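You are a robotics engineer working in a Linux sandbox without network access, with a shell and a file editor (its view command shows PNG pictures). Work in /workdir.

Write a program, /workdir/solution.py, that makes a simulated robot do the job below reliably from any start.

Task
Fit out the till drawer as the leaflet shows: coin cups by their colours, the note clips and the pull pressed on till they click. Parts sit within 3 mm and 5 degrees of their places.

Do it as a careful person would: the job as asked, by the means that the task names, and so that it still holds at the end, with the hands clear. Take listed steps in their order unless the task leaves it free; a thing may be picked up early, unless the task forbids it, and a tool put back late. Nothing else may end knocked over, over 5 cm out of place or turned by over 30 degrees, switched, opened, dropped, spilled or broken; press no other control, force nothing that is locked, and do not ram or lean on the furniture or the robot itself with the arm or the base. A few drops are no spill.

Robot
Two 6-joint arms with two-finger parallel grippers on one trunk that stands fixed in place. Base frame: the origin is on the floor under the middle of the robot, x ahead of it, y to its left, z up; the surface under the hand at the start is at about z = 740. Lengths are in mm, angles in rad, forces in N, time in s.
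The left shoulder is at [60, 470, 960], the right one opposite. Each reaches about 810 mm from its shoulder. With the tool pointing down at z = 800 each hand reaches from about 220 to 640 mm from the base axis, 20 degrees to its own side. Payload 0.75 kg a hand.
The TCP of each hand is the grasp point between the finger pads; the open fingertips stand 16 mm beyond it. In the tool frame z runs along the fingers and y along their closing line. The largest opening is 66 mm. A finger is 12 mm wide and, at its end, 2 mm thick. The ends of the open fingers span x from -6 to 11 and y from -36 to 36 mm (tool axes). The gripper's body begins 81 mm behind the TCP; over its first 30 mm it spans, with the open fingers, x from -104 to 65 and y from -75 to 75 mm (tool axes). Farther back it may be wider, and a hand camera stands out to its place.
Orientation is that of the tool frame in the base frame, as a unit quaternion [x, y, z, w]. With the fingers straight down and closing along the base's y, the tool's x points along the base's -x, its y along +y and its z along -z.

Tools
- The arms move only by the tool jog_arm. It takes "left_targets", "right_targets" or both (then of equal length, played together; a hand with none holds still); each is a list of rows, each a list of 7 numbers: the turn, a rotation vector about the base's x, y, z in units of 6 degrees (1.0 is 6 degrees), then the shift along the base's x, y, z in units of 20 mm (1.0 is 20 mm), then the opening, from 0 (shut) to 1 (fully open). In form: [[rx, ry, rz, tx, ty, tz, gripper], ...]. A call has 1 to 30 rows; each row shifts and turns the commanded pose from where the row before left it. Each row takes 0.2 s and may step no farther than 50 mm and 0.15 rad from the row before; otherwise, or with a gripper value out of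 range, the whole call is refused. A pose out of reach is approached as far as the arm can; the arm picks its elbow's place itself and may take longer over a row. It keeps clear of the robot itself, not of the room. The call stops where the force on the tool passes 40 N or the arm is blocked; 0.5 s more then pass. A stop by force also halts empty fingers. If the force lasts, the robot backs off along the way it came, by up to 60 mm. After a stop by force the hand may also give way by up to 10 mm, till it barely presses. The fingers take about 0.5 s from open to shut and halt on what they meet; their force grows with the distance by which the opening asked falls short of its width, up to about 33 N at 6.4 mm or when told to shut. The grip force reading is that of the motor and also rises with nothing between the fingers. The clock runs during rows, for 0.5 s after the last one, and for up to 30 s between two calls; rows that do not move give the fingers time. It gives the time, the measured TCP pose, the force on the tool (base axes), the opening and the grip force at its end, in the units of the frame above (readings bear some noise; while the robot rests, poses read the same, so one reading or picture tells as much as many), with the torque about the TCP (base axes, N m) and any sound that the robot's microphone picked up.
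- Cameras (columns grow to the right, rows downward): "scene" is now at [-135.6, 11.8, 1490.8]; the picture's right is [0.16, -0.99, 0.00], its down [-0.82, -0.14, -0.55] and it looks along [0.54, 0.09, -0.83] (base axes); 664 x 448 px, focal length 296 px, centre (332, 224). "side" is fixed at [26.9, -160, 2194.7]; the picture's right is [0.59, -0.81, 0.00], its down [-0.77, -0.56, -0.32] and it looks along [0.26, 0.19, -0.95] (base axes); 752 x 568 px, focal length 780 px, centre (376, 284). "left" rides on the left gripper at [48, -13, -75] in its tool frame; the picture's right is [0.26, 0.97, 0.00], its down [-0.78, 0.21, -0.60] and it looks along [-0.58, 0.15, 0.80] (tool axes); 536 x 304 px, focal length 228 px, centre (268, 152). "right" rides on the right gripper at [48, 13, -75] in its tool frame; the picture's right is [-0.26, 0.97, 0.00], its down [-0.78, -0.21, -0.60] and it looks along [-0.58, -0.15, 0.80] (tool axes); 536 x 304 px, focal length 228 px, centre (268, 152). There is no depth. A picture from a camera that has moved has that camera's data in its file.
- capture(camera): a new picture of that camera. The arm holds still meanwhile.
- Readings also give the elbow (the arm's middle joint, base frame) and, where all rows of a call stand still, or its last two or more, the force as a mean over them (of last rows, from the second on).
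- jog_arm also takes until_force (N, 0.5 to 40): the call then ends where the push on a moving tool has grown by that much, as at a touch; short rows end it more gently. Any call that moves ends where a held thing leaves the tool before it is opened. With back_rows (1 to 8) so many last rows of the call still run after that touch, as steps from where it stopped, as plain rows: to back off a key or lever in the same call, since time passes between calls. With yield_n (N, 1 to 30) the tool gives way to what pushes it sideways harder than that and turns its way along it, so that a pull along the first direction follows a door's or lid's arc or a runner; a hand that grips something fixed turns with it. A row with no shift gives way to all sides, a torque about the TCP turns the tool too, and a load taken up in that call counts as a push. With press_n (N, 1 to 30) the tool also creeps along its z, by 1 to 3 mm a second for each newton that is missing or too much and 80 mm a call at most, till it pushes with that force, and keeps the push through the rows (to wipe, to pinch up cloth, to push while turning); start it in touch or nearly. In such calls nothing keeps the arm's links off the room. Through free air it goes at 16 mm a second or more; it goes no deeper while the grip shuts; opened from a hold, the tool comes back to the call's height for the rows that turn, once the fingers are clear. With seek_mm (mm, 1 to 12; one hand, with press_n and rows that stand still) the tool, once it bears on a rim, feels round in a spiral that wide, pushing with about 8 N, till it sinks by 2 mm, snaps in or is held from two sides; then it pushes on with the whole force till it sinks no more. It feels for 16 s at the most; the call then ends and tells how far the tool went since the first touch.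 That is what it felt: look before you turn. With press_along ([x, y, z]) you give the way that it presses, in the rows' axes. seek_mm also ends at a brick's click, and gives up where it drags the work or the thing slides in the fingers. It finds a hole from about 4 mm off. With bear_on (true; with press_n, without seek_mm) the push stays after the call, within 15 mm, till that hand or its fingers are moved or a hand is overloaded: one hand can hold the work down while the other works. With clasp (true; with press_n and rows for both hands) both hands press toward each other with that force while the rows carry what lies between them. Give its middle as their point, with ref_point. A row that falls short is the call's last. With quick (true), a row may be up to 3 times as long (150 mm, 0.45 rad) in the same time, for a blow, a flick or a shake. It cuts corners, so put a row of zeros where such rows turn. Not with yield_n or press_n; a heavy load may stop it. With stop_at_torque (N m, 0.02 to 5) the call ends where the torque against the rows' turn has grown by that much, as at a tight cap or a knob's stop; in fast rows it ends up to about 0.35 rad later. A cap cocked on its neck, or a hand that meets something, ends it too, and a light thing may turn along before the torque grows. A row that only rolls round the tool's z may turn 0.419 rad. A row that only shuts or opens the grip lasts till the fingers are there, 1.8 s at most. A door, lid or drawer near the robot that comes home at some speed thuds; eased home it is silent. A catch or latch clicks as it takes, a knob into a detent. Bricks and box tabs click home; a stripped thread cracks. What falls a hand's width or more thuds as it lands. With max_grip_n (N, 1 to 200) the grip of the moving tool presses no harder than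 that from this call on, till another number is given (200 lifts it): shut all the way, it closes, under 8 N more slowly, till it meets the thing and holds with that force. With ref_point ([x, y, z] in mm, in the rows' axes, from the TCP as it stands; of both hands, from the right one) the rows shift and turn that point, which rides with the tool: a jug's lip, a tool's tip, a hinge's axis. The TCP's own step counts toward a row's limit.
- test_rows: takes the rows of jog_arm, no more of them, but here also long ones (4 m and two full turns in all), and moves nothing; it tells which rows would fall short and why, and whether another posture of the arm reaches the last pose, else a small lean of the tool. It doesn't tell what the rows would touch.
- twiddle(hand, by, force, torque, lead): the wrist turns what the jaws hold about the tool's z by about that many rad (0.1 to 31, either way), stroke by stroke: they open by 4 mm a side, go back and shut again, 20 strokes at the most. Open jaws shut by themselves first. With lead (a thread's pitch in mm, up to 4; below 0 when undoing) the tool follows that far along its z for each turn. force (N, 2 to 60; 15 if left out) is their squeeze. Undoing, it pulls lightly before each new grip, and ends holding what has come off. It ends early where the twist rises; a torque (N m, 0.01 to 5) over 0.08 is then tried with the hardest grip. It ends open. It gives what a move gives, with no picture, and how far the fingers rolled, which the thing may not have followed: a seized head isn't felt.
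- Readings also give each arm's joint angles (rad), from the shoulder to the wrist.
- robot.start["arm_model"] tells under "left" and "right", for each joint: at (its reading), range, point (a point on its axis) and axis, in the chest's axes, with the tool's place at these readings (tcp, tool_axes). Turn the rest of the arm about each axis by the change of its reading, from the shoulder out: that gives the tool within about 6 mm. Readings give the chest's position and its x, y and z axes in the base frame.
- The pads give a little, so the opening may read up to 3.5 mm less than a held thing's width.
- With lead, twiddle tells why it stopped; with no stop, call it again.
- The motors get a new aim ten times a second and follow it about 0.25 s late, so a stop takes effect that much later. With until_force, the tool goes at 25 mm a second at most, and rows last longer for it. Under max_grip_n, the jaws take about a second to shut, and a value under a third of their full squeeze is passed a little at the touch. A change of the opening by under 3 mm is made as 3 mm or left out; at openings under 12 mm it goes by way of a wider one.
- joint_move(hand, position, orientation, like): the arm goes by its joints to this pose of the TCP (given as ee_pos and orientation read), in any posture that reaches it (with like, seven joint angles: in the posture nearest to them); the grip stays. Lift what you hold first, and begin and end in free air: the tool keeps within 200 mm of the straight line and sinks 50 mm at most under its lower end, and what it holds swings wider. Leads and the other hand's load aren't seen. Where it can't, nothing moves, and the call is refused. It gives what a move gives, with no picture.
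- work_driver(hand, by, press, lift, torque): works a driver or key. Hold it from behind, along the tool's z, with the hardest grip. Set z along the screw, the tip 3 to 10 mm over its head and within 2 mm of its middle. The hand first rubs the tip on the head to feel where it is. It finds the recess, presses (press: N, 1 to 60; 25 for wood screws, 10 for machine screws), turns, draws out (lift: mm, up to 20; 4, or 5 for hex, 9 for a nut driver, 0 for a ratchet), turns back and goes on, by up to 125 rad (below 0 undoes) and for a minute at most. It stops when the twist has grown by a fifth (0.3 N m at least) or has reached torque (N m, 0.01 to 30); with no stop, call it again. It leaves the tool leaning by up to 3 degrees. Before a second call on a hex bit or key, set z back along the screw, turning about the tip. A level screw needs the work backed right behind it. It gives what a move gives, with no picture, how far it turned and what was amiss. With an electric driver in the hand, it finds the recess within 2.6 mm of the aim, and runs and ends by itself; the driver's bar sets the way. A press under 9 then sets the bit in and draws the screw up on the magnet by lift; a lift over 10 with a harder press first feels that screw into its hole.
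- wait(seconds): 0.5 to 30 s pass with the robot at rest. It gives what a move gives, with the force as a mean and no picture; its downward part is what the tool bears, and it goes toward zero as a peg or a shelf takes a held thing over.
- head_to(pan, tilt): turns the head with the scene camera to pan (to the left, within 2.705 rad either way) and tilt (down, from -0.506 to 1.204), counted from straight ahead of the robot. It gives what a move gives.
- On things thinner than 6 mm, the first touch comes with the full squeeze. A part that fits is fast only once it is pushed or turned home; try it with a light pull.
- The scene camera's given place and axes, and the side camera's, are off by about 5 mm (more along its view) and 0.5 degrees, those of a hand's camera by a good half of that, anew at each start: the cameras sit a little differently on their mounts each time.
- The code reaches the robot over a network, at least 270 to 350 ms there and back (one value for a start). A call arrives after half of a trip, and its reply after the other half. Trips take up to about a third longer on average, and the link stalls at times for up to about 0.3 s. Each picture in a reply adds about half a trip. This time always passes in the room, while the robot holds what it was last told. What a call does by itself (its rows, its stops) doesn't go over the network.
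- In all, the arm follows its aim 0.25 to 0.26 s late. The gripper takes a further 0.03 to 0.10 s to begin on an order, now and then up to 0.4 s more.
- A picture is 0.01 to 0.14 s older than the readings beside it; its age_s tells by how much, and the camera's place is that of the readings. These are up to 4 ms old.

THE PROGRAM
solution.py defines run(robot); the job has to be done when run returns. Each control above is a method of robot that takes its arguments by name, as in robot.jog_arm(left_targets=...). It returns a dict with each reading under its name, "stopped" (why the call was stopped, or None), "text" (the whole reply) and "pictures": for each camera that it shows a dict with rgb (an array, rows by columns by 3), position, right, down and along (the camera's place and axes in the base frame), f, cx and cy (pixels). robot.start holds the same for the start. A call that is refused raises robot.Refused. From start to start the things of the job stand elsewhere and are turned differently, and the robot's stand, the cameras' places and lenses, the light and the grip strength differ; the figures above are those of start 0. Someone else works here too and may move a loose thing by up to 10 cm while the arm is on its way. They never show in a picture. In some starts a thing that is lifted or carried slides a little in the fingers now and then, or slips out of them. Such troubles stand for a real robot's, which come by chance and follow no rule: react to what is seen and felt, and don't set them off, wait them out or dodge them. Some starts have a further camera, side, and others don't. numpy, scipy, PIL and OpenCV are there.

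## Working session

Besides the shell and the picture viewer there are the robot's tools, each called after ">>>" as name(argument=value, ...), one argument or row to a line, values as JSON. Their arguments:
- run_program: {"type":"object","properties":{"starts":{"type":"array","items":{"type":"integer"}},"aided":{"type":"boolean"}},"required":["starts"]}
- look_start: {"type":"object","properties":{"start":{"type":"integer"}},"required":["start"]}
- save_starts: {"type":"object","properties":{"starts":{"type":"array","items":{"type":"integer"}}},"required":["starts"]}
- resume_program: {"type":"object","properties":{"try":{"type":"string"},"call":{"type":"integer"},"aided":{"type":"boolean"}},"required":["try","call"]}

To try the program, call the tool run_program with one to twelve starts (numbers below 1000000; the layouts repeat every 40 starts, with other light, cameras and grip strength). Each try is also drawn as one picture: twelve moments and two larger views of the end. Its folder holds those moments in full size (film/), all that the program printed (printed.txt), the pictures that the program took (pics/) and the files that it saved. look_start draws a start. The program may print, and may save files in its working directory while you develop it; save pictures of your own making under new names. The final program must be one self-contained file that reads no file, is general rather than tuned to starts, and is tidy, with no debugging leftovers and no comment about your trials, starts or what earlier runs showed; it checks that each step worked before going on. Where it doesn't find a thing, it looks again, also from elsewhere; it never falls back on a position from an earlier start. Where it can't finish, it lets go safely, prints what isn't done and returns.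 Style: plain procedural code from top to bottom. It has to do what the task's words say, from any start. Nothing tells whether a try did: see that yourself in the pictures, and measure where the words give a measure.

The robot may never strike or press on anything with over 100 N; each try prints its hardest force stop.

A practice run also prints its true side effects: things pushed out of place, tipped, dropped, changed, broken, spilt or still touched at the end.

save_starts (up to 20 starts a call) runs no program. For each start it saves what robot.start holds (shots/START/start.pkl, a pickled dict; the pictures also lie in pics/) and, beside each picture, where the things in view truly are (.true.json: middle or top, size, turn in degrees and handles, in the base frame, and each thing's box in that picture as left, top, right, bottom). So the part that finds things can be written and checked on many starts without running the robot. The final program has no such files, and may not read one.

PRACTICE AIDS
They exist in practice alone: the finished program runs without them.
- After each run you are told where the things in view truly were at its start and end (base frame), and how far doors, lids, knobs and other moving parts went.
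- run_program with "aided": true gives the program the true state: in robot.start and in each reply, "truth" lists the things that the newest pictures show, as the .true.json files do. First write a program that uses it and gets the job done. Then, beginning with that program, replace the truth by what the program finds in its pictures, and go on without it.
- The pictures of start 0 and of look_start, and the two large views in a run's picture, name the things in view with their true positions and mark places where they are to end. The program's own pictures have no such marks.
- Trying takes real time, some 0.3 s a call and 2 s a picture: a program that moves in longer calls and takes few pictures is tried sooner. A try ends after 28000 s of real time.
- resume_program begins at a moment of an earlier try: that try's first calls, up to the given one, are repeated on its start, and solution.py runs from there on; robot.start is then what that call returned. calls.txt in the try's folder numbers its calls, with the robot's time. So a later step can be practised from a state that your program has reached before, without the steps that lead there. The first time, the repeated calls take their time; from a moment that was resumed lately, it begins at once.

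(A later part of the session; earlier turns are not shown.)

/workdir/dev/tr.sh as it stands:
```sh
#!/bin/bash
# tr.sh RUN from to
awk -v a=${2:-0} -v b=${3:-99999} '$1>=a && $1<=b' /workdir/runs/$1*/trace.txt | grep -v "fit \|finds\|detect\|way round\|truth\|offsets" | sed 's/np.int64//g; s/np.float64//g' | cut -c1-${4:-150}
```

```bash
cd /workdir && cat src/08_reach.py; cat dev/hooks.py
```

```text
# ---------------------------------------------------------------- room and reach

def limbs(arm):
    frames = joint_frames(arm.side, backward(arm.side, arm.M))
    return [(world.upper_arm, frames[1]), (world.forearm, frames[2])]


def arm_of(node):
    return node if node is None or node.side else arm_of(node.parent)


def other(arm):
    return world.arms[arm is world.arms[0]]


def bodies_on_table(*but):
    return [(node.shape, pose(node)) for node in world.nodes
            if node.shape is not None and known(node) and arm_of(node) is None and all(node is not b for b in but)]


def bodies_of(arm):
    """The arm with its fingers and what it holds; also shifted to where it is about to go."""
    bodies = limbs(arm) + [(node.shape, pose(node)) for node in world.nodes if node.shape is not None and arm_of(node) is arm]
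    return bodies + [(shape, shift(*step) @ M) for step in arm.sweep for shape, M in bodies]


def within(points, low, high):
    return ((points > low) & (points < high)).all(-1)


def room_around(points, bodies, most, level=TABLE):
    """How much room each point has from the table's top and the bodies, up to a limit."""
    flat = points.reshape(-1, 3)
    heights = flat[:, Z].copy()
    room = np.minimum(heights - level, most)
    for shape, M in bodies:
        near = np.flatnonzero(heights < apply(M, shape.corners)[..., Z].max() + most)
        local = apply(inv(M), flat[near])
        close = within(local, shape.low - most, shape.high + most)
        near, local = near[close], local[close]
        for corners, planes in zip(shape.corners, shape.planes) if len(near) else ():
            close = within(local, corners.min(0) - most, corners.max(0) + most)
            room[near[close]] = np.minimum(room[near[close]], distance(planes[None], local[close]))
    return room.reshape(points.shape[:-1])


def hand_room(arm, frames, openings, bodies, most=10, level=TABLE):
    """The room that the hand has at each tool frame. Its body is kept farther off than its fingers."""
    rooms = []
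    for k in range(0, len(frames), 60):
        half = np.broadcast_to(openings, len(frames))[k:k + 60, None, None] / 2
        points = apply(frames[k:k + 60], arm.skin + half * arm.spreads)
        rooms.append((room_around(points, bodies, most + arm.margins.max(), level) - arm.margins).min(1))
    return np.concatenate(rooms) if rooms else np.zeros(0)


def strain(arm, frames):
    """How awkward each tool frame is for the arm; infinite where it is out of reach."""
    q = backward(arm.side, frames) - arm.offset
    reach = norm(frames[..., :3, 3] - WRIST_TO_TCP * frames[..., :3, Z] - shoulder(arm.side), axis=-1)
    spare = np.minimum(q - JOINT_LOW, JOINT_HIGH - q).min(-1)
    cost = (np.maximum(reach - 545, 0) / 25) ** 2 + (np.maximum(.25 - spare, 0) / .18) ** 2 + 4 * (1 + frames[..., Z, Z])
    return np.where((spare > 0) & (reach < 591), cost + .05 * q[..., 5] ** 2, np.inf)


def stance_cost(arm, frames, openings, bodies):
    """The cost of coming down on each tool frame and standing there with the fingers that far apart."""
    cost = np.maximum(strain(arm, frames), strain(arm, shift(z=HOVER) @ frames) - 1)
    cost[frames[:, Z, Z] > -.45] = np.inf
    able = np.flatnonzero(cost < np.inf)
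    room = hand_room(arm, frames[able], np.broadcast_to(openings, len(frames))[able], bodies, 5)
    cost[able] += np.where(room > .3, (np.maximum(4 - room, 0) / 2) ** 2, np.inf)
    return cost


def arm_room(arm, path, most=25, bodies=None):
    """The room that the whole arm and what it holds have at each row of joint angles."""
    frames = joint_frames(arm.side, path.T)
    bodies = bodies or bodies_on_table() + bodies_of(other(arm))
    room = hand_room(arm, frames[-1], max(arm.opening, arm.width), bodies, most)
    carried = [(frames[1], world.upper_arm.skin), (frames[2], world.forearm.skin)]
    if arm.held:
        carried.append((frames[-1] @ arm.held.M, arm.held.shape.skin))
    points = np.concatenate([apply(M, skin) for M, skin in carried], 1)
    return np.minimum(room, room_around(points, bodies, most).min(1))


def imagine(arm, M=None):
    """Lets the arm stand at a tool frame for the sake of planning, or puts it back where it is."""
    arm.M = forward(arm.side, arm.q + arm.offset + arm.slack) if M is None else M
# ---- dev hooks (not in the final program)
import os, pickle, time, sys, glob, json, traceback
np.set_printoptions(precision=2, suppress=True, linewidth=170)
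class DevStop(BaseException): pass
DEV = Record(begun=0., calls=0, t=0., out=None, pics=[], jogs=[], last=None, truth=None, n=0, t0=time.time())
def dev_note(*a):
    if DEV.out is None: DEV.out = open('trace.txt', 'w')
    print('%d %.0f' % (DEV.calls, DEV.t), *[round(float(x), 2) if isinstance(x, (float, np.floating)) else x for x in a], file=DEV.out, flush=True)
def dev_robot(robot):
    def wrap(name):
        def call(**kw):
            r = getattr(robot, name)(**kw); DEV.calls += 1; DEV.t = r.get('time_s', DEV.t); DEV.last = r
            odd = {k: v for k, v in r.items() if v is not None and k not in robot.start and k not in ("truth", "taken", "pictures") and v != "" and 'joints allow' not in k and 'mean' not in k}
            if 'click' in r['text'] or 'sound' in r['text']: dev_note('SOUND', [l for l in r['text'].split('\n') if 'click' in l or 'sound' in l])
            if odd or r.get('stopped'): dev_note('  reply', name, r.get('stopped'), odd)
            if DEV.t - DEV.begun > CFG.get('limit', 500): dev_note('LIMIT'); raise DevStop()
            return r
        return call
    return Record(start=robot.start, Refused=robot.Refused, **{n: wrap(n) for n in ('jog_arm', 'capture', 'joint_move', 'head_to', 'wait')})
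def dev_reply(arm, rows, reply): pass
def dev_jog(arm, touching):
    r = DEV.last
    with open('jogs.pkl', 'ab') as f: pickle.dump(dict(call=DEV.calls, side=arm.side, aim=arm.aim, want=arm.want, q=arm.q, way=arm.way, sag=arm.sag, touching=touching, synced=arm.synced, held=arm.held and arm.held.name, F=np.r_[r[arm.name + '_wrist_force'], r[arm.name + '_wrist_torque']]), f)
def dev_snap(camera, reply):
    DEV.n += 1; DEV.shot = reply['pictures'][camera.name]; DEV.truth = reply.get('truth'); os.makedirs('v', exist_ok=True)
    cv2.imwrite('v/%d.png' % DEV.calls, np.asarray(DEV.shot['rgb'])[..., 2::-1]); DEV.piccall = DEV.calls
def dev_done(camera):
    with open('views.pkl', 'ab') as f:
        pickle.dump(dict(call=DEV.piccall, cam=camera.name, C=pose(camera), f=DEV.shot['f'], cx=DEV.shot['cx'], cy=DEV.shot['cy'], truth=DEV.truth,
                         bodies=[(n.name + ('%d' % (n.M[1, 3] > 0 or n is n.parent.fingers[1]) if 'finger' in n.name else ''), pose(n)) for n in world.nodes if n.shape is not None and n.M is not None]), f)
def dev_fit(camera, thing, f, tag=''):
    if f is not None: dev_note('    fit', camera.name[0], thing.name, tag, 'n%d s%.2f w%.2f u%.0f' % (f.count, f.score, f.weakest, f.surprise), 'd%.1f' % norm(f.twist[:3]), '' if quality(f) > thing.kind.fair else 'BAD')
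def dev_truth(tag):
    if not DEV.truth: return
    for t in DEV.truth:
        c = [n for n in [world.box] + world.parts if n.M is not None and n.name.split()[-1] == t['name'].split()[-1]]
        if not c: continue
        d = [apply(pose(n), np.array([0, 0, 27.]) if n is world.box else np.zeros(3)) - t['centre'] for n in c]; k = np.argmin(norm(d, axis=1))
        if c[k] is world.box or c[k].parent is not None or in_box(pose(c[k])[:3, 3]): dev_note('    truth', tag, t['name'], d[k].round(1), t['yaw'], t['tilt'])
CFG = json.load(open('/workdir/dev/cfg.json'))
def dev_step(k):
    steps = CFG.get('steps')
    if steps is not None and k not in steps and k >= 0: return False
    dev_note('STEP', k, world.places[k].kind.name, 'cpu %.0f' % time.process_time(), 'real %.0f' % (time.time() - DEV.t0))
    robot, world.robot = world.robot, None; DEV.begun = DEV.t
    for n in world.nodes:
        if hasattr(n, 'pic'): n.pic = Record(f=n.pic.f, size=n.pic.size, centre=n.pic.centre)
    with open('ck_%d.pkl' % DEV.calls, 'wb') as f: pickle.dump((DEV.calls, DEV.t, world), f)
    open('ck_%d_%.1f.t' % (DEV.calls, DEV.t), 'w'); world.robot = robot
    return True
def dev_resume(robot):
    if robot.start['time_s'] < 1: return False
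    src = CFG['resume']
    DEV.calls, DEV.t, w = pickle.load(open('/workdir/runs/%s/ck_%d.pkl' % tuple(src), 'rb'))
    vars(world).update(vars(w)); world.robot = robot; DEV.begun = DEV.t
    exec(CFG.get('exec', ''))
    if CFG.get('rekind'):
        for name, kind in make_kinds().items(): vars(world.kinds[name]).update(vars(kind))
        for n in [world.box] + world.parts: n.shape = n.kind.shape
    return True
def dev_survey():
    for arm in world.arms: park(arm)
    snap(world.scene); dev_done(world.scene); out = []
    for t in DEV.truth or []:
        c = [n for n in [world.box] + world.parts if known(n) and n.name.split()[-1] == t['name'].split()[-1] and ('divider' not in n.name or n.name == t['name'])]
        if not c: out.append(t['name'] + ' MISSING'); continue
        d = [apply(pose(n), n.shape.middle) - t['centre'] for n in c]; k = np.argmin(norm(d, axis=1))
        out.append('%s%s %.0f' % (t['name'].split()[-1][0], '' if certainty(c[k]) > 3 else '?', norm(d[k])))
    print('SURVEY t=%.0f' % DEV.t, ' '.join(out), 'unknown:', [n.name for n in world.fixtures + world.parts if not known(n)])
```

```bash
cd /workdir/dev && ./tr.sh 022_start40 0 9999 130 | grep -v "no way\|pick cost inf" | tail -100
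```

```text
42 81   gone pull
59 114 box cost 121.68 43.31 [423.94  -2.54] -2.36 ['red cup', 'pull']
59 114 pick cost 0.02 ['red cup', 'left'] [(24), 13]
66 128 closed left red cup 49 48.3
73 143 pick cost 0.02 ['pull', 'left'] [(66), 13]
80 153 closed left pull 10.0 9.2
93 181 box grip left 11 10.5
98 190 box grip right 11 10.5
103 199 slid [-1.98 -0.47 -0.    0.   -0.01 -0.31]
103 199 box cost 21.94 21.94 [425.91  -2.07] 0.0 []
103 199 STEP 5 front cpu 16 real 136
103 199 pick cost 0.03 ['front', 'right'] [(129), 13]
111 214 closed right front 12.0 11.2
112 217 direct [0.01  inf]
116 224 doubt 1.61
118 228 doubt 0.58
121 231 aim [ 2.22 -0.41 44.68] [ 2.72  0.17 47.73]
124 235 aim [-2.48 -1.   48.5 ] [-2.08  0.09 50.86]
126 239 aim [-0.92 -1.02 48.39] [-0.79 -0.38 49.04]
128 242 aim [ 0.69 -1.03 46.23] [ 0.86  0.45 46.94]
129 245 pressed 39.76 [1.9, 0.2, 3.1]
131 245 height [-2.11 -0.52 30.44] [ 0.67  0.5  45.44]
135 250 doubt 0.52
137 254 doubt 0.47
140 257 aim [-0.46  0.16 51.38] [ 0.    0.42 54.17]
141 261 pressed 37.97 [-0.5, -2.4, 3.2]
143 261 height [-2.06 -0.25 29.34] [ 1.06  1.27 45.87]
147 266 doubt 0.48
149 268 doubt 0.44
152 272 aim [-1.78 -1.14 48.02] [-1.68  0.32 48.29]
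155 275 aim [ 1.92 -0.58 49.37] [ 2.01  0.63 49.8 ]
157 279 aim [ 0.42 -0.89 46.84] [ 0.52 -0.76 47.48]
158 282 pressed 38.32 [0.3, 0.1, 1.5]
160 282 height [-0.65 -0.32 36.95] [-0.35  0.35 38.76]
161 289 pressed 0.73 [-0.9, -2.5, 12.2]
163 289 height [-0.66 -0.35 -1.56] [-0.11  1.08  1.49]
164 293 eased False [-1.4, -2.1, 1.1] 1.38
169 298 RESULT front True [-0.29 -0.87 -0.72] [0.18 1.   1.76]
169 298 STEP 14 note clip cpu 19 real 225
169 298 pick cost 4.96 ['note clip', 'left'] [(26), 13]
178 316 closed left note clip 20.0 18.7
179 318 direct [inf]
179 318 change 6.74 44 False True
186 336 pick cost 1.75 ['note clip', 'left'] [(44), 13]
193 352 closed left note clip 16.4 18.7
194 354 TROUBLE a part slipped out of the fingers
196 357 pick cost 14.85 ['note clip', 'left'] [(51), 13]
203 366 closed left note clip 16.4 15.6
204 368 direct [inf]
204 368 change 14.63 182 False True
210 380 pick cost 9.56 ['note clip', 'right'] [(182), 13]
218 399 closed right note clip 2.7 1.7
219 401 direct [inf]
219 401 change 7.49 44 True True
228 417 closed left note clip 16.4 15.3
231 424 direct [1.51]
235 431 doubt 0.31
237 434 aim [-0.16 -0.16 12.06] [ 0.43  0.1  12.53]
238 438 pressed -0.25 [-0.8, 1.8, 13.9]
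239 438 height [-0.05  0.38 -0.2 ] [ 1.02  0.59 -0.04]
240 442   reply jog_arm None {'heard': 'snap'}
240 442 pressed -1.12 [-15.1, 13.3, 30.9]
241 442 height [-1.2   0.19 -3.66] [ 0.13  1.34 -1.08]
242 445 eased False [3.3, -2.2, 3.8] -0.78
247 451 RESULT note clip True [-1.24 -0.57 -0.35] [-0.03 -0.25  0.09]
247 451 STEP 15 note clip cpu 21 real 338
247 451 STEP 18 pull cpu 21 real 339
247 451 pick cost 2.02 ['pull', 'left'] [(66), 13]
255 465 closed left pull 10.0 9.2
256 467 direct [2.63  inf]
260 475 doubt 0.64
265 486 box grip right 10 9.9
268 489 aim [ -2.74 -12.44  -0.81] [ -2.61 -12.13  -0.68]
270 492 aim [ -0.   -10.63  -0.65] [  0.15 -10.49  -0.02]
271 496 pressed -6.01 [-11.7, 10.3, 5.1]
272 496 height [ 0.96 -1.45 -0.29] [ 1.45 -0.11  0.86]
273 499 eased False [-8.5, 5.8, 7.2] 1.71
280 509 RESULT pull True [-0.04 -1.78 -0.86] [ 0.56 -0.6   1.11]
283 519 STEP -1 pull cpu 22 real 409
```

```bash
cd /workdir/dev && ./tr.sh 022_start42 0 9999 130 | grep -v "no way\|pick cost inf\|doubt" | tail -120
```

```text
369 601 RESULT note clip True [-1.09 -0.27 -0.91] [-0.04  0.13  0.2 ]
369 601 STEP 15 note clip cpu 24 real 502
369 601 pick cost 6.38 ['note clip', 'left'] [(29), 13]
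378 616 closed left note clip 20.0 19.0
379 618 direct [inf]
379 618 change 5.3 46 False False
379 618 change 5.56 44 False False
379 618 change 5.58 45 False False
379 618 change 5.6 48 False False
379 618 change 5.78 47 False False
379 618 change 5.89 43 False False
379 618 change 7.38 24 False False
379 618 change 7.59 25 False False
379 618 change 19.21 60 True True
388 637 closed right note clip 16.2 14.8
391 645 direct [inf]
391 645 change 11.21 46 True True
400 659 closed left note clip 16.4 15.5
403 667 direct [inf]
403 667 change 5.21 46 False False
403 667 change 5.47 44 False False
403 667 change 5.49 45 False False
403 667 change 5.51 48 False False
403 667 change 5.69 47 False False
403 667 change 5.8 43 False False
403 667 change 7.29 24 False False
403 667 change 7.5 25 False False
403 667 change 17.71 0 True True
412 685 closed right note clip 20.0 19.0
415 693 direct [inf]
415 693 change 11.21 46 True True
424 707 closed left note clip 16.4 16.0
427 715 direct [inf]
427 715 change 5.21 46 False False
427 715 change 5.47 44 False False
427 715 change 5.49 45 False False
427 715 change 5.51 48 False False
427 715 change 5.69 47 False False
427 715 change 5.8 43 False False
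427 715 change 7.29 24 False False
427 715 change 7.5 25 False False
427 715 change 17.71 0 True False
427 715 change 17.71 1 True False
427 715 change 17.71 2 True True
436 731 closed right note clip 20.0 18.9
439 739 direct [inf]
439 739 change 11.21 46 True True
448 753 closed left note clip 16.4 15.5
451 761 direct [inf]
451 761 change 5.21 46 False False
451 761 change 5.47 44 False False
451 761 change 5.49 45 False False
451 761 change 5.51 48 False False
451 761 change 5.69 47 False False
451 761 change 5.8 43 False False
451 761 change 7.29 24 False False
451 761 change 7.5 25 False False
451 761 change 17.71 0 True True
460 776 closed right note clip 20.0 19.0
463 783 direct [inf]
463 783 change 11.21 46 True True
472 798 closed left note clip 16.4 15.5
475 805 direct [inf]
475 805 change 5.21 46 False False
475 805 change 5.47 44 False False
475 805 change 5.49 45 False False
475 805 change 5.51 48 False False
475 805 change 5.69 47 False False
475 805 change 5.8 43 False False
475 805 change 7.29 24 False False
475 805 change 7.51 25 False False
475 805 change 17.71 0 True True
484 820 closed right note clip 20.0 18.9
487 828 direct [inf]
487 828 change 11.21 46 True True
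496 841 closed left note clip 16.4 17.2
499 849 direct [inf]
499 849 change 5.21 46 False False
499 849 change 5.47 44 False False
499 849 change 5.49 45 False False
499 849 change 5.51 48 False False
499 849 change 5.69 47 False False
499 849 change 5.8 43 False False
499 849 change 7.29 24 False False
499 849 change 7.51 25 False False
499 849 change 17.71 0 True True
508 864 closed right note clip 20.0 18.9
511 871 direct [inf]
511 871 change 11.21 46 True False
511 871 change 11.21 45 True False
511 871 change 11.35 43 True True
521 893 closed left note clip 16.4 16.2
524 903 direct [inf]
524 903 change 5.35 46 False False
524 903 change 5.61 44 False False
524 903 change 5.62 45 False False
524 903 change 5.64 48 False False
524 903 change 5.82 47 False False
524 903 change 5.93 43 False False
524 903 change 7.42 24 False False
524 903 change 7.64 25 False False
524 903 change 17.71 0 True True
533 919 closed right note clip 20.0 19.4
536 926 direct [inf]
536 926 change 11.21 46 True True
537 932 LIMIT
537 932 STEP 18 pull cpu 31 real 827
544 952 pick cost 2.5 ['pull', 'left'] [(66), 13]
552 966 closed left pull 10.0 9.2
553 968 direct [2.65  inf]
564 992 box grip right 10 9.9
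567 995 aim [  1.13 -14.27  -1.38] [  1.27 -13.95  -0.91]
569 998 aim [-0.75 -9.86 -1.01] [-0.62 -9.71 -0.48]
571 1002 aim [ -0.94 -11.04   0.08] [ -0.89 -10.92   0.12]
573 1005 aim [ -0.68 -10.72   0.35] [ -0.63 -10.6    0.51]
574 1008 pressed -2.37 [-10.1, 17.6, 6.5]
575 1008 height [-5.65  2.44 -0.62] [-5.33  3.36  1.2 ]
576 1011 eased False [-6.7, 11.1, 2.6] -2.52
583 1021 RESULT pull True [-0.22 -1.91 -1.08] [ 0.03 -0.86  0.34]
586 1032 STEP -1 pull cpu 33 real 941
```

```bash
cd /workdir && grep -h "heard" runs/*/trace.txt | sed 's/.*reply//' | sort | uniq -c; ls runs/022_start40 | head -30; cat runs/022_start40/printed.txt | sort | uniq -c | head
```

```text
      2  jog_arm None {'heard': 'snap'}
calls.txt
ck_103.pkl
ck_103_199.4.t
ck_169.pkl
ck_169_298.5.t
ck_247.pkl
ck_247_451.1.t
ck_283.pkl
ck_283_519.3.t
film
film.png
jogs.pkl
pics
printed.txt
solution.py
trace.txt
v
views.pkl
      1 SURVEY t=114 b 2 d 3 d 4 d? 4 d? 4 d? 4 f 4 c 2 c 2 c 1 c 2 c 2 c 2 c 1 c 2 p 2 unknown: []
      1 note clip: a part slipped out of the fingers
     25 note clip: no way to take a note clip and get it to its place
```

View /workdir/runs/022_start40/film.png

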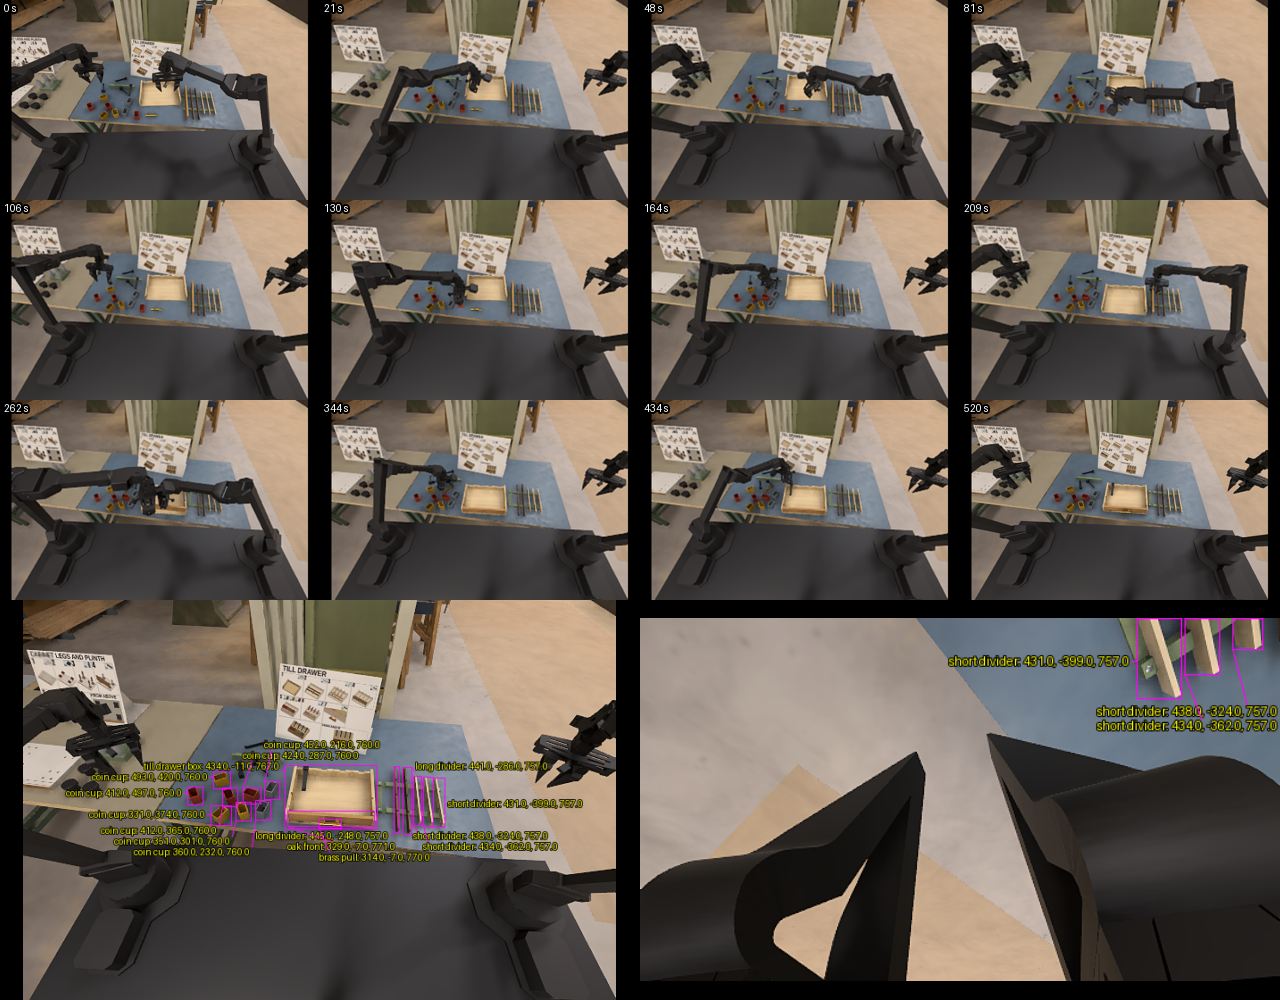

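```bash
cd /workdir/dev && ls ../runs/022_start40/v | sort -n | tr '\n' ' '; python3 ov.py 022_start40 3 1 172 175 182 188 190 198 200 208 214
```

```text
4.png 5.png 7.png 9.png 11.png 13.png 15.png 17.png 18.png 21.png 23.png 25.png 27.png 29.png 31.png 33.png 36.png 38.png 40.png 42.png 45.png 47.png 49.png 51.png 53.png 55.png 57.png 59.png 61.png 63.png 69.png 75.png 77.png 83.png 90.png 95.png 103.png 106.png 108.png 114.png 116.png 118.png 120.png 121.png 123.png 124.png 126.png 128.png 130.png 131.png 134.png 135.png 137.png 139.png 140.png 142.png 143.png 146.png 147.png 149.png 151.png 152.png 154.png 155.png 157.png 159.png 160.png 162.png 163.png 169.png 173.png 175.png 182.png 188.png 190.png 198.png 200.png 206.png 213.png 215.png 221.png 223.png 225.png 233.png 235.png 237.png 239.png 241.png 247.png 250.png 252.png 258.png 260.png 262.png 266.png 268.png 270.png 272.png 278.png Traceback (most recent call last):
  File "/workdir/dev/ov.py", line 20, in <module>
    raw=a.endswith('r'); a=a.rstrip('r').split(':'); v=loadview(run,int(a[0])); pic=picture(v)
                                                       ~~~~~~~~^^^^^^^^^^^^^^^
  File "/workdir/dev/ov.py", line 15, in loadview
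    v=[v for v in loadall(f'/workdir/runs/{run}/views.pkl') if v['call']==call][-1]; v['rgb']=cv2.imread(f'/workdir/runs/{run}/v/{call}.png')[...,::-1]; return v
      ~~~~~~~~~~~~~~~~~~~~~~~~~~~~~~~~~~~~~~~~~~~~~~~~~~~~~~~~~~~~~~~~~~~~~~~~~^^^^
IndexError: list index out of range
```

```bash
cd /workdir/dev && cat ov.py; python3 ov.py 022_start40 3 1 173 175 182 188 190 198 200 206 213
```

```text
"""ov.py RUN cols scale call...  : overlays of the believed world on the pictures"""
from lib import *
def loadall(f):
    out=[]
    with open(f,'rb') as h:
        while True:
            try: out.append(pickle.load(h))
            except EOFError: return out
def shapes():
    S={'box':box_shape(),'leaflet':leaflet_shape(),'rack':rack_shape(),'rail':rail_shape(),'long divider':divider_shape(290,SHORT_SLOTS,1,'walnut'),'short divider':divider_shape(208,(-87,-31),-1,'birch'),'front':front_shape(),'note clip':clip_shape(),'pull':pull_shape()}
    for c in('red','yellow','grey'): S[c+' cup']=cup_shape(c)
    for h,s in(('left',1),('right',-1)): S[h]=hand_shape(s); S[h+' finger0']=finger_shape(-1); S[h+' finger1']=finger_shape(1)
    return S
def loadview(run,call):
    v=[v for v in loadall(f'/workdir/runs/{run}/views.pkl') if v['call']==call][-1]; v['rgb']=cv2.imread(f'/workdir/runs/{run}/v/{call}.png')[...,::-1]; return v
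if __name__=='__main__':
    os.system('rm -f /workdir/v/m.png')
    run=glob.glob('/workdir/runs/'+sys.argv[1]+'*')[0].split('/')[-1]; S=shapes(); ims=[]
    for a in sys.argv[4:]:
        raw=a.endswith('r'); a=a.rstrip('r').split(':'); v=loadview(run,int(a[0])); pic=picture(v)
        B=[(S[n],inv(v['C'])@M) for n,M in v['bodies'] if n in S and n!=v['cam']]; sc=2 if len(a)==1 else 4
        im=overlay(pic,B,show=[] if raw else None,scale=sc)
        if len(a)>1: x,y=int(a[1]),int(a[2]); im=np.ascontiguousarray(im[y*4:y*4+608,x*4:x*4+1072])
        cv2.putText(im,a[0]+v['cam'][0],(5,28),0,1,(0,255,0),2); ims.append(im)
    mont(ims,int(sys.argv[2]),float(sys.argv[3]))
```

View /workdir/v/m.png

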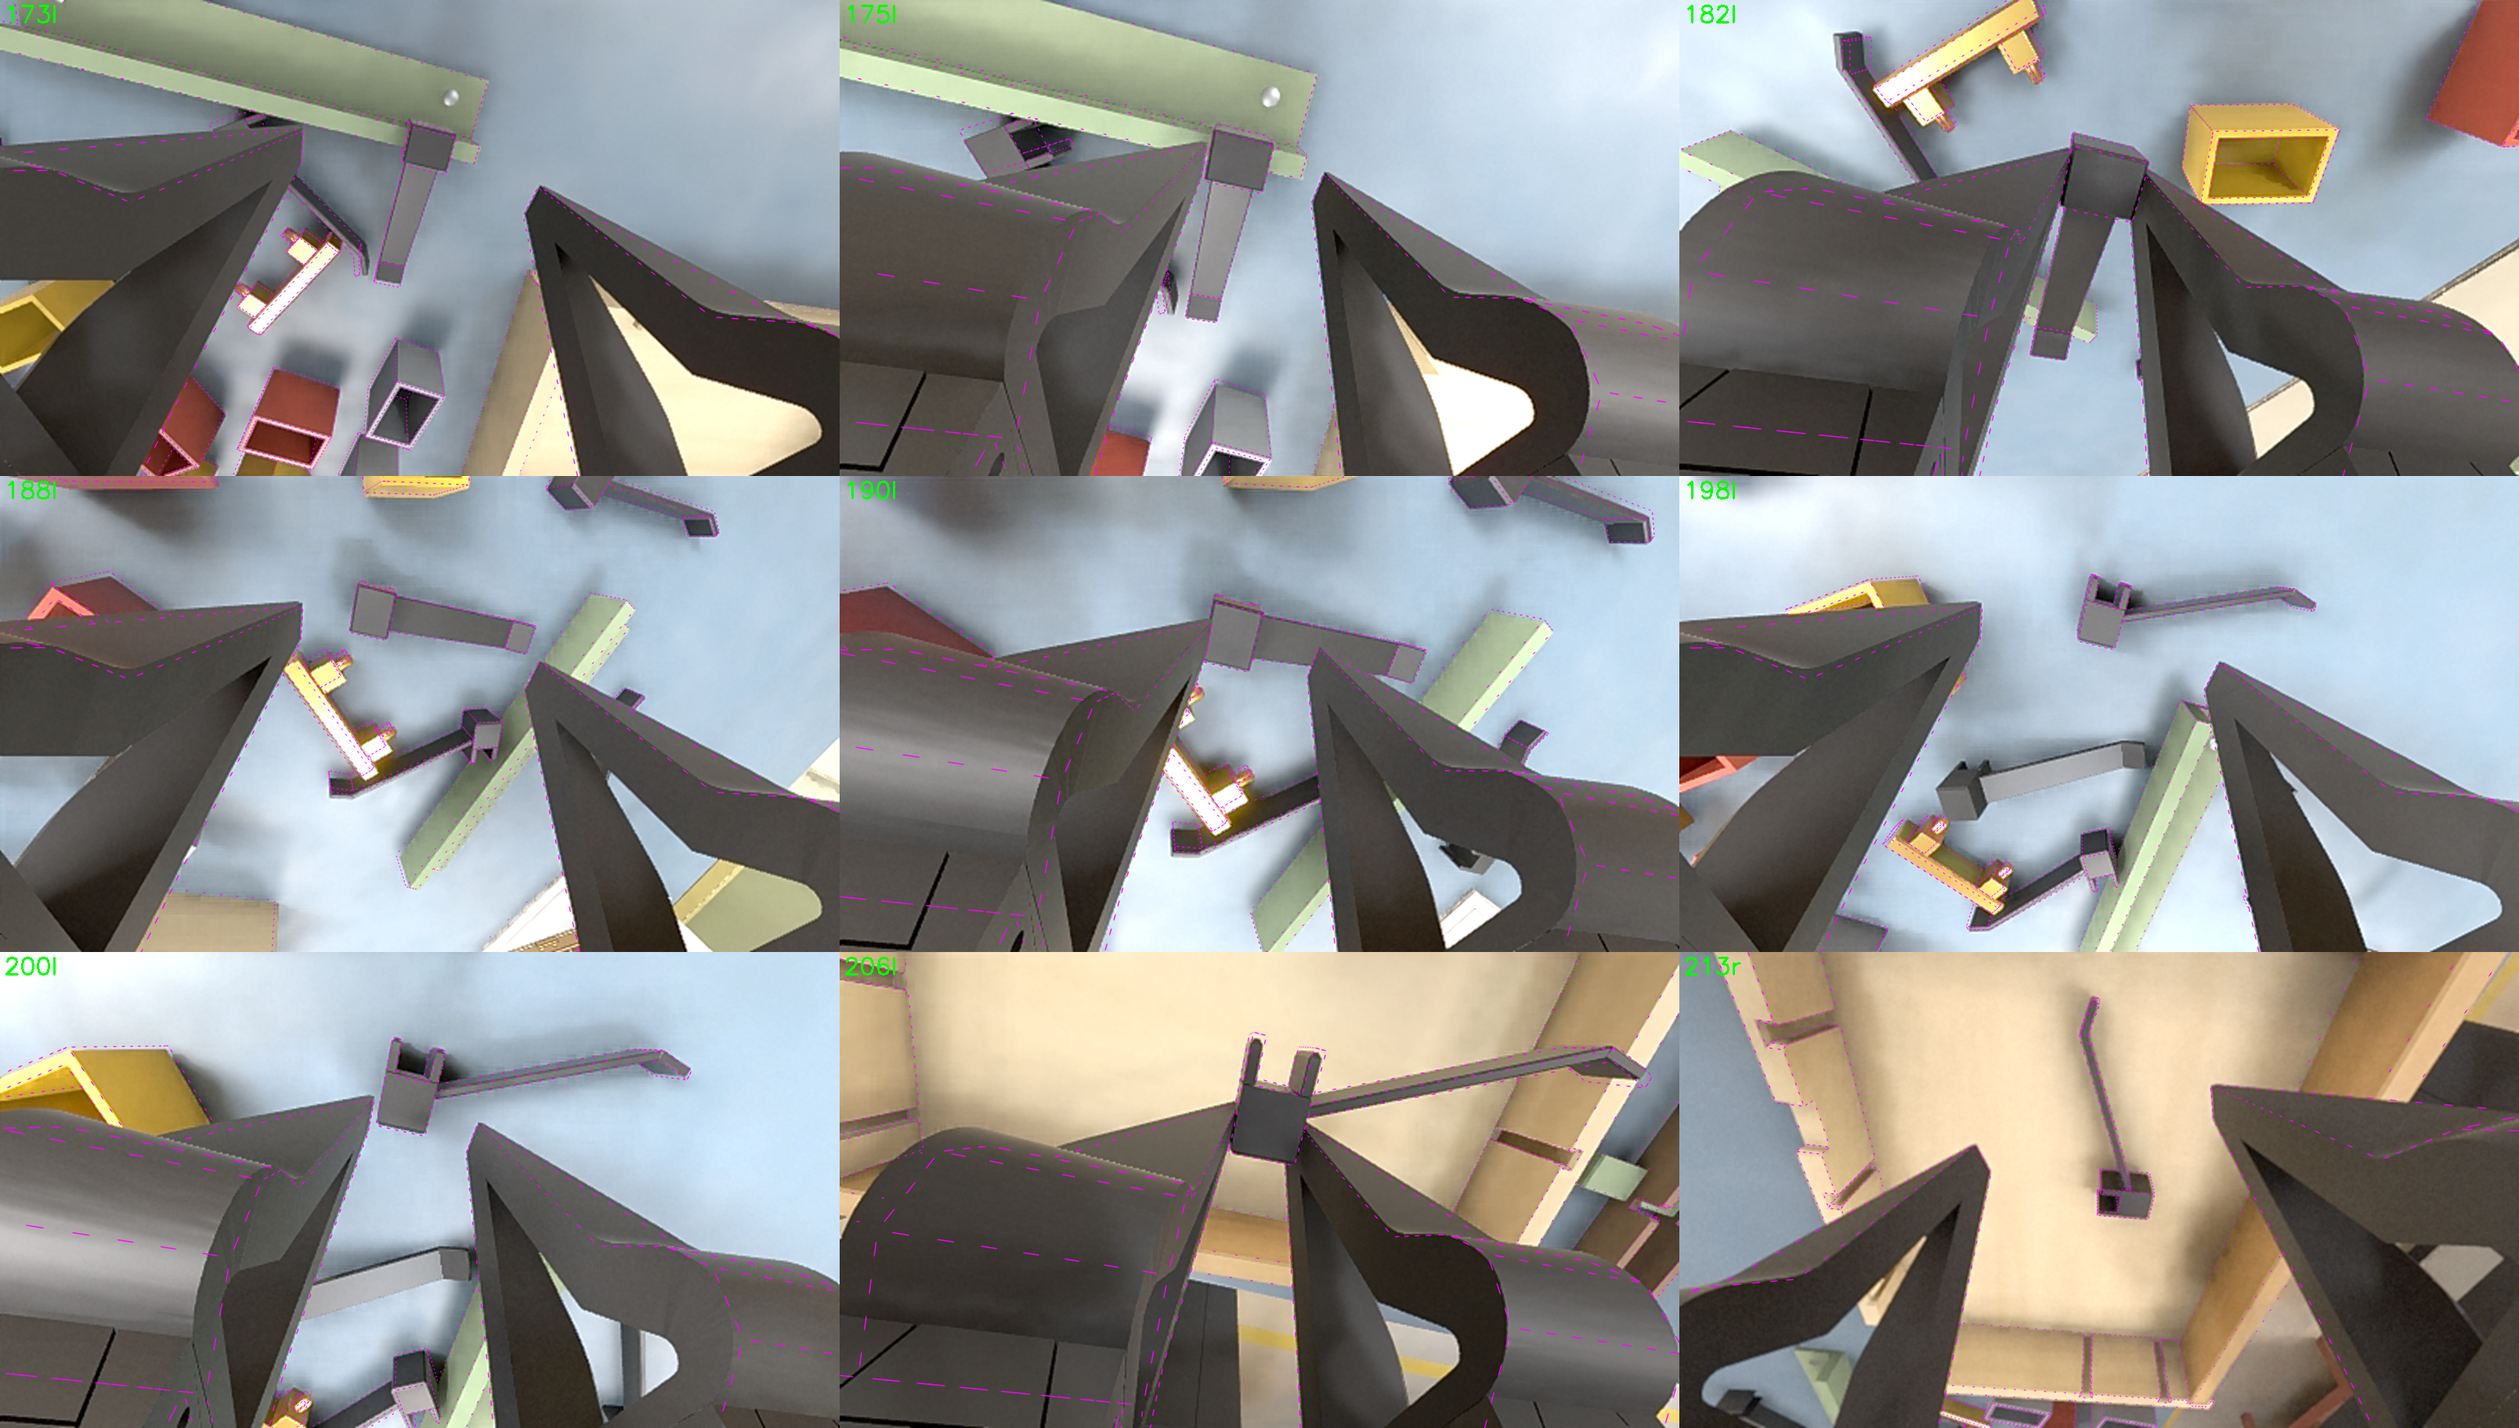

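```bash
cd /workdir/dev && grep -h "way round front\|closed\|direct\|change\|TROUBLE\|RESULT\|STEP\|eased\|heard\|truth.*front" ../runs/022_start55/trace.txt | cut -c1-130 | head -70; echo; ./tr.sh 022_start50 0 999 200 | tail -12
```

```text
33 57   way round front [-2.9] [-2.9]
33 57   way round front [3.5] [3.5]
46 79   way round front [0.] [3.5]
55 97 closed left grey cup 49 48.2
69 120 closed left pull 10.0 9.0
109 198 STEP 5 front cpu 18 real 146
112 205   way round front [0.] [3.5]
114 207   way round front [-1.4] [2.]
117 212 closed right front 12.0 11.2
118 214 direct [inf inf]
118 214 change 5.49 131 False False
118 214 change 5.62 130 False False
118 214 change 5.68 115 False False
118 214 change 5.73 114 False False
118 214 change 5.73 167 False False
118 214 change 5.93 166 False False
118 214 change 5.93 147 False False
118 214 change 5.95 145 False False
118 214 change 6.59 67 True False
118 214 change 6.79 66 True True
120 219   way round front [1.4] [3.5]
122 224   way round front [0.] [3.5]
124 226   way round front [0.] [3.5]
127 231 closed left front 12.0 11.2
130 239 direct [ inf 0.38]
133 248   way round front [0.] [3.5]
135 250   way round front [0.] [3.5]
137 256   way round front [9.8] [13.3]
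139 259   way round front [0.] [13.3]
140 259   way round front [9.1] [22.4]
140 259     truth before oak front [ 7.  -0.5 -0.5] -78.0 90
143 262     truth pressed oak front [ 7.4  0.2 -1.2] -79.0 90
146 266   way round front [0.] [2.]
147 266   way round front [8.2] [10.2]
149 270   way round front [7.5] [17.7]
159 284     truth before oak front [ 7.1  0.  -1. ] -78.0 90
162 287     truth pressed oak front [ 7.6 -0.3 -1.1] -78.0 90
165 294     truth pressed oak front [ 7.9 -1.  -1.6] -78.0 90
166 297 eased False [2.1, -1.4, -0.9] 3.44
175 310 RESULT front True [-0.22 -0.59  3.42] [-0.08  0.17  4.25]
175 310     truth after oak front [ 8.2 -1.6  3.9] -78.0 90

51 92 closed left pull 10.0 9.2
64 118 box grip left 11 10.8
69 126 box grip right 11 10.8
70 131   reply jog_arm None {'left hand out of reach, approached as far as the arm can': "row 18 (row 18: the arm would meet the robot's body; short by 10.0 mm and 0.0 rad)"}
74 138 slid [-119.89   36.88   -0.     -0.      0.     -1.8 ]
74 138 box cost 31.51 13.57 [236.52 -42.09] -16.58 []
81 160 box grip left 11 10.8
86 170 box grip right 11 10.8
87 173   reply jog_arm stopped in row 8 (left hand): the force on the tool passed its limit at 40 N (the readings are from after the stop); the commanded pose is now the measured one {'stops so far': 
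88 174   reply jog_arm None {'stops so far': '1, the hardest at 40 N'}
89 176   reply jog_arm None {'stops so far': '1, the hardest at 40 N'}
90 178   reply jog_arm None {'stops so far': '1, the hardest at 40 N'}
```

```bash
cd /workdir/dev && ./tr.sh 022_start50 0 50 200 | tail -4; cat ../src/07_find.py; python3 ov.py 022_start50 3 .45 61 74 83
```

```text
40 70   gone red cup
44 78 box cost 98.24 19.15 [236.91 -19.21] -7.46 ['pull']
44 78 pick cost 0.0 ['pull', 'left'] [(66), 13]
# ---------------------------------------------------------------- finding things whose place is not known

# Brightness, red over green and green over blue, as logarithms counted from the table's.
TONES = dict(table=[(-.9, .6), (-.1, .07), (-.1, .08)], birch=[(-.6, 1.1), (.13, .34), (.19, .52)],
             oak=[(-.9, .7), (.3, .52), (.4, .9)], walnut=[(-2, .25), (.21, .65), (.18, .7)],
             red=[(-2.6, .4), (.6, 2.2), (-.1, .8)], yellow=[(-1.8, .7), (.2, .75), (.65, 3)],
             brass=[(-1.8, 1.1), (.12, .7), (.4, 3)], grey=[(-1.7, .5), (.045, .2), (.01, .17)],
             black=[(-3, -.15), (.02, .32), (-.03, .32)], green=[(-1.2, .6), (-.16, .1), (.2, .7)],
             white=[(.15, 1.2), (.03, .22), (.02, .24)])
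WOOD_TOPS = dict(birch=(.65, .18, .23), walnut=(.02, .3, .27), oak=(.4, .33, .44))


def on_level(pic, C, pixels, height):
    """Where the rays through the pixels of a camera at frame C come down to a height."""
    rays = rays_through(pic, pixels) @ C[:3, :3].T
    return C[:3, 3] + rays * ((height - C[Z, 3]) / np.minimum(rays[:, Z], -1e-6))[:, None]


def pixel_grid(pic, step):
    return np.mgrid[:pic.size[1]:step, :pic.size[0]:step][::-1].reshape(2, -1).T


def covered(pic, bodies):
    mask = np.zeros(pic.rgb.shape[:2], 'u1')
    if bodies:
        for outline in stage(pic, bodies, np.zeros(3)).pixels:
            cv2.fillConvexPoly(mask, cv2.convexHull(np.clip(outline, -9000, 9000).round().astype('i4')), 1)
    return mask > 0


def colour_map(camera, colour):
    """How well each pixel suits a colour, from 0 to 1. The table's top serves to balance the white."""
    pic = camera.pic
    if not pic.maps:
        tone, pixels = np.log(cv2.GaussianBlur(pic.rgb, None, .6) + 6) @ MIX.T, pixel_grid(pic, 4)
        spots = on_level(pic, pose(camera), pixels, TABLE)
        free = ~covered(pic, bodies_in_view(camera))[pixels[:, 1], pixels[:, 0]]
        pixels = pixels[free & (np.abs(spots[:, :2] - [520, 0]) < [190, 520]).all(1)]
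        if len(pixels) > 150 or not hasattr(camera, 'table_tone'):
            camera.table_tone = np.median(tone[pixels[:, 1], pixels[:, 0]] if len(pixels) else tone[0], 0)
        pic.maps['tone'] = tone - camera.table_tone
    if colour not in pic.maps:
        low, high = np.array(TONES[colour], 'f4').T
        within = np.minimum(pic.maps['tone'] - low, high - pic.maps['tone']) / np.array([.3, .05, .06], 'f4')
        pic.maps[colour] = np.clip(within.min(2) + .5, 0, 1)
    return pic.maps[colour]


def outline_table(camera):
    """Keeps the lines that bound the table's top."""
    suits = cv2.morphologyEx((colour_map(camera, 'table') > .5).astype('u1'), cv2.MORPH_OPEN, np.ones((3, 3)))
    _, labels, stats, _ = cv2.connectedComponentsWithStats(cv2.dilate(suits, np.ones((15, 15))))
    pixels = np.argwhere(labels * suits == 1 + stats[1:, cv2.CC_STAT_AREA].argmax())[:, ::-1]
    world.table = ConvexHull(on_level(camera.pic, pose(camera), pixels, TABLE)[:, :2]).equations


def over_table(points):
    """How far inside the table's outline each point is."""
    return -(points[..., :2] @ world.table[:, :2].T + world.table[:, 2]).max(-1)


def resting(shape, turn=np.eye(4), height=0):
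    """The frame, over the table's top, of a shape that is turned so and rests at that height."""
    return shift(z=height - apply(turn, shape.corners)[..., Z].min()) @ turn @ shift(*-shape.middle * [1, 1, 0])


def standing_at(spots):
    """Frames from rows of (x, y, yaw), on the box's floor where that is under them, else on the table."""
    M = spin(Z, spots[:, 2])
    M[:, :2, 3], M[:, Z, 3] = spots[:, :2], TABLE
    if known(world.box):
        M[:, Z, 3] += FLOOR * in_box(M[:, :3, 3])
    return M


def in_box(points):
    return within(apply(inv(pose(world.box)), points)[..., :2], world.box.shape.low[:2], world.box.shape.high[:2])


def scatter(camera, shape, rests, pixels, rate):
    """Frames at which the shape rests in one of the given ways, drawn over the pixels and bred for a good rating."""
    count = 3000
    ways, yaws = rng.integers(len(rests), size=count), rng.uniform(-np.pi, np.pi, count)
    anchors = apply(spin(Z, yaws) @ rests[ways], rng.choice(shape.points, (count, 1)))[:, 0]
    spots = np.c_[(on_level(camera.pic, pose(camera), rng.choice(pixels, count), TABLE + anchors[:, Z]) - anchors)[:, :2], yaws]
    scores = rate(standing_at(spots) @ rests[ways])
    for keep, size in [(100, .25), (70, .15), (50, .08), (40, .04), (40, .02)]:
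        best = np.argsort(-scores)[:keep]
        tries = spots[best, None] + rng.normal(size=(keep, 16, 3)) * size * np.array([shape.radius, shape.radius, 1.3])
        tries[:, 0], ways = spots[best], ways[best]
        rated = rate(standing_at(tries.reshape(-1, 3)) @ rests[np.repeat(ways, 16)]).reshape(keep, 16)
        spots, scores = tries[np.arange(keep), rated.argmax(1)], rated.max(1)
    return standing_at(spots) @ rests[ways]


def suggest(camera, kind):
    """Frames at which a thing of this kind, resting or in its holder, covers a patch of its colour; the best first."""
    pic, C, shape, suits = camera.pic, pose(camera), kind.shape, colour_map(camera, kind.shape.colour)
    open_to_view = [thing.shape for thing in world.fixtures + [world.box] * (world.begun and shape.colour != 'birch')]
    hidden = covered(pic, [body for body in bodies_in_view(camera) if all(body[0] is not shown for shown in open_to_view)])
    pixels = np.argwhere((suits > .6) & ~hidden)[:, ::-1]
    pixels = pixels[over_table(on_level(pic, C, pixels, TABLE + 15)) > 0]
    if len(pixels) < 12:
        return []
    slopes = np.hypot(*(norm(cv2.Sobel(pic.tone, -1, a, 1 - a), axis=2) for a in (0, 1)))
    layers = np.dstack([np.where(hidden, .3, suits), np.where(hidden, .2, np.minimum(slopes / 1.2, 1))]).astype('f4')
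    layers[[0, -1]] = layers[:, [0, -1]] = .2
    pick = rng.permutation(len(shape.points))[:70]
    points = shape.points[pick]
    probes = np.vstack([shape.inner[pick], points + (2 + 2.5 * (C[Z, 3] - TABLE) / pic.f) * shape.outward[pick], points])

    def rate(frames):
        inner, outer, edge = np.split(sample(layers, project(pic, apply(inv(C) @ frames, probes))), 3, 1)
        return inner[..., 0].mean(1) - .7 * outer[..., 0].mean(1) + .6 * edge[..., 1].mean(1)

    def distinct(frames):
        found = []
        for M in frames[np.argsort(-rate(frames))]:
            if all(norm(apply(M, points) - apply(better, points), axis=1).mean() > .2 * shape.radius for better in found):
                found.append(M)
        return [M for M in found if over_table(apply(M, shape.middle)) > 10][:10]

    rests = np.array(kind.rests[:None if world.begun else kind.usual])
    found = distinct(scatter(camera, shape, rests, pixels, rate)) if len(rests) else []
    for holder in world.fixtures:
        if holder.name == kind.holder and known(holder):
            found = distinct(pose(holder) @ kind.homes) + found
    return found


def other_wood(camera, shape, M, index):
    """Whether the upper face, next to the given edge points of a wooden shape at frame M, looks like another wood."""
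    rise = shape.outward[index] @ M[Z, :3]
    upper = index[rise > .4]
    if shape.colour not in WOOD_TOPS or len(upper) < 6:
        return False
    points = shape.points[upper] - 2.8 * unit(shape.outward[upper] - np.outer(rise[rise > .4], M[Z, :3]))
    tone = np.median(sample(camera.pic.maps['tone'], project(camera.pic, apply(inv(pose(camera)) @ M, points))), 0)
    return shape.colour != min(WOOD_TOPS, key=lambda wood: norm((tone - WOOD_TOPS[wood]) * [1, 3, 3]))


def judge(camera, thing, M):
    """Fits the thing from frame M on. Gives how sure it is that the thing is there, and the fitted frame."""
    turn = np.kron(np.eye(2), M[:3, :3].T)
    fit = match(camera, thing, M, turn @ thing.kind.leeway @ turn.T)
    if fit is None:
        return 0, M
    M = M @ frame_of(fit.twist)
    inner = project(camera.pic, apply(inv(pose(camera)) @ M, thing.shape.inner)[fit.edges.index])
    suits = sample(colour_map(camera, thing.shape.colour), inner).mean()
    suits -= .5 * (thing is not world.box and other_wood(camera, thing.shape, M, fit.edges.index))
    return (fit.score + .5 * (fit.weakest - fit.score + .05)) * min(1, .3 + suits) * fit.count / (fit.count + 8), M
```

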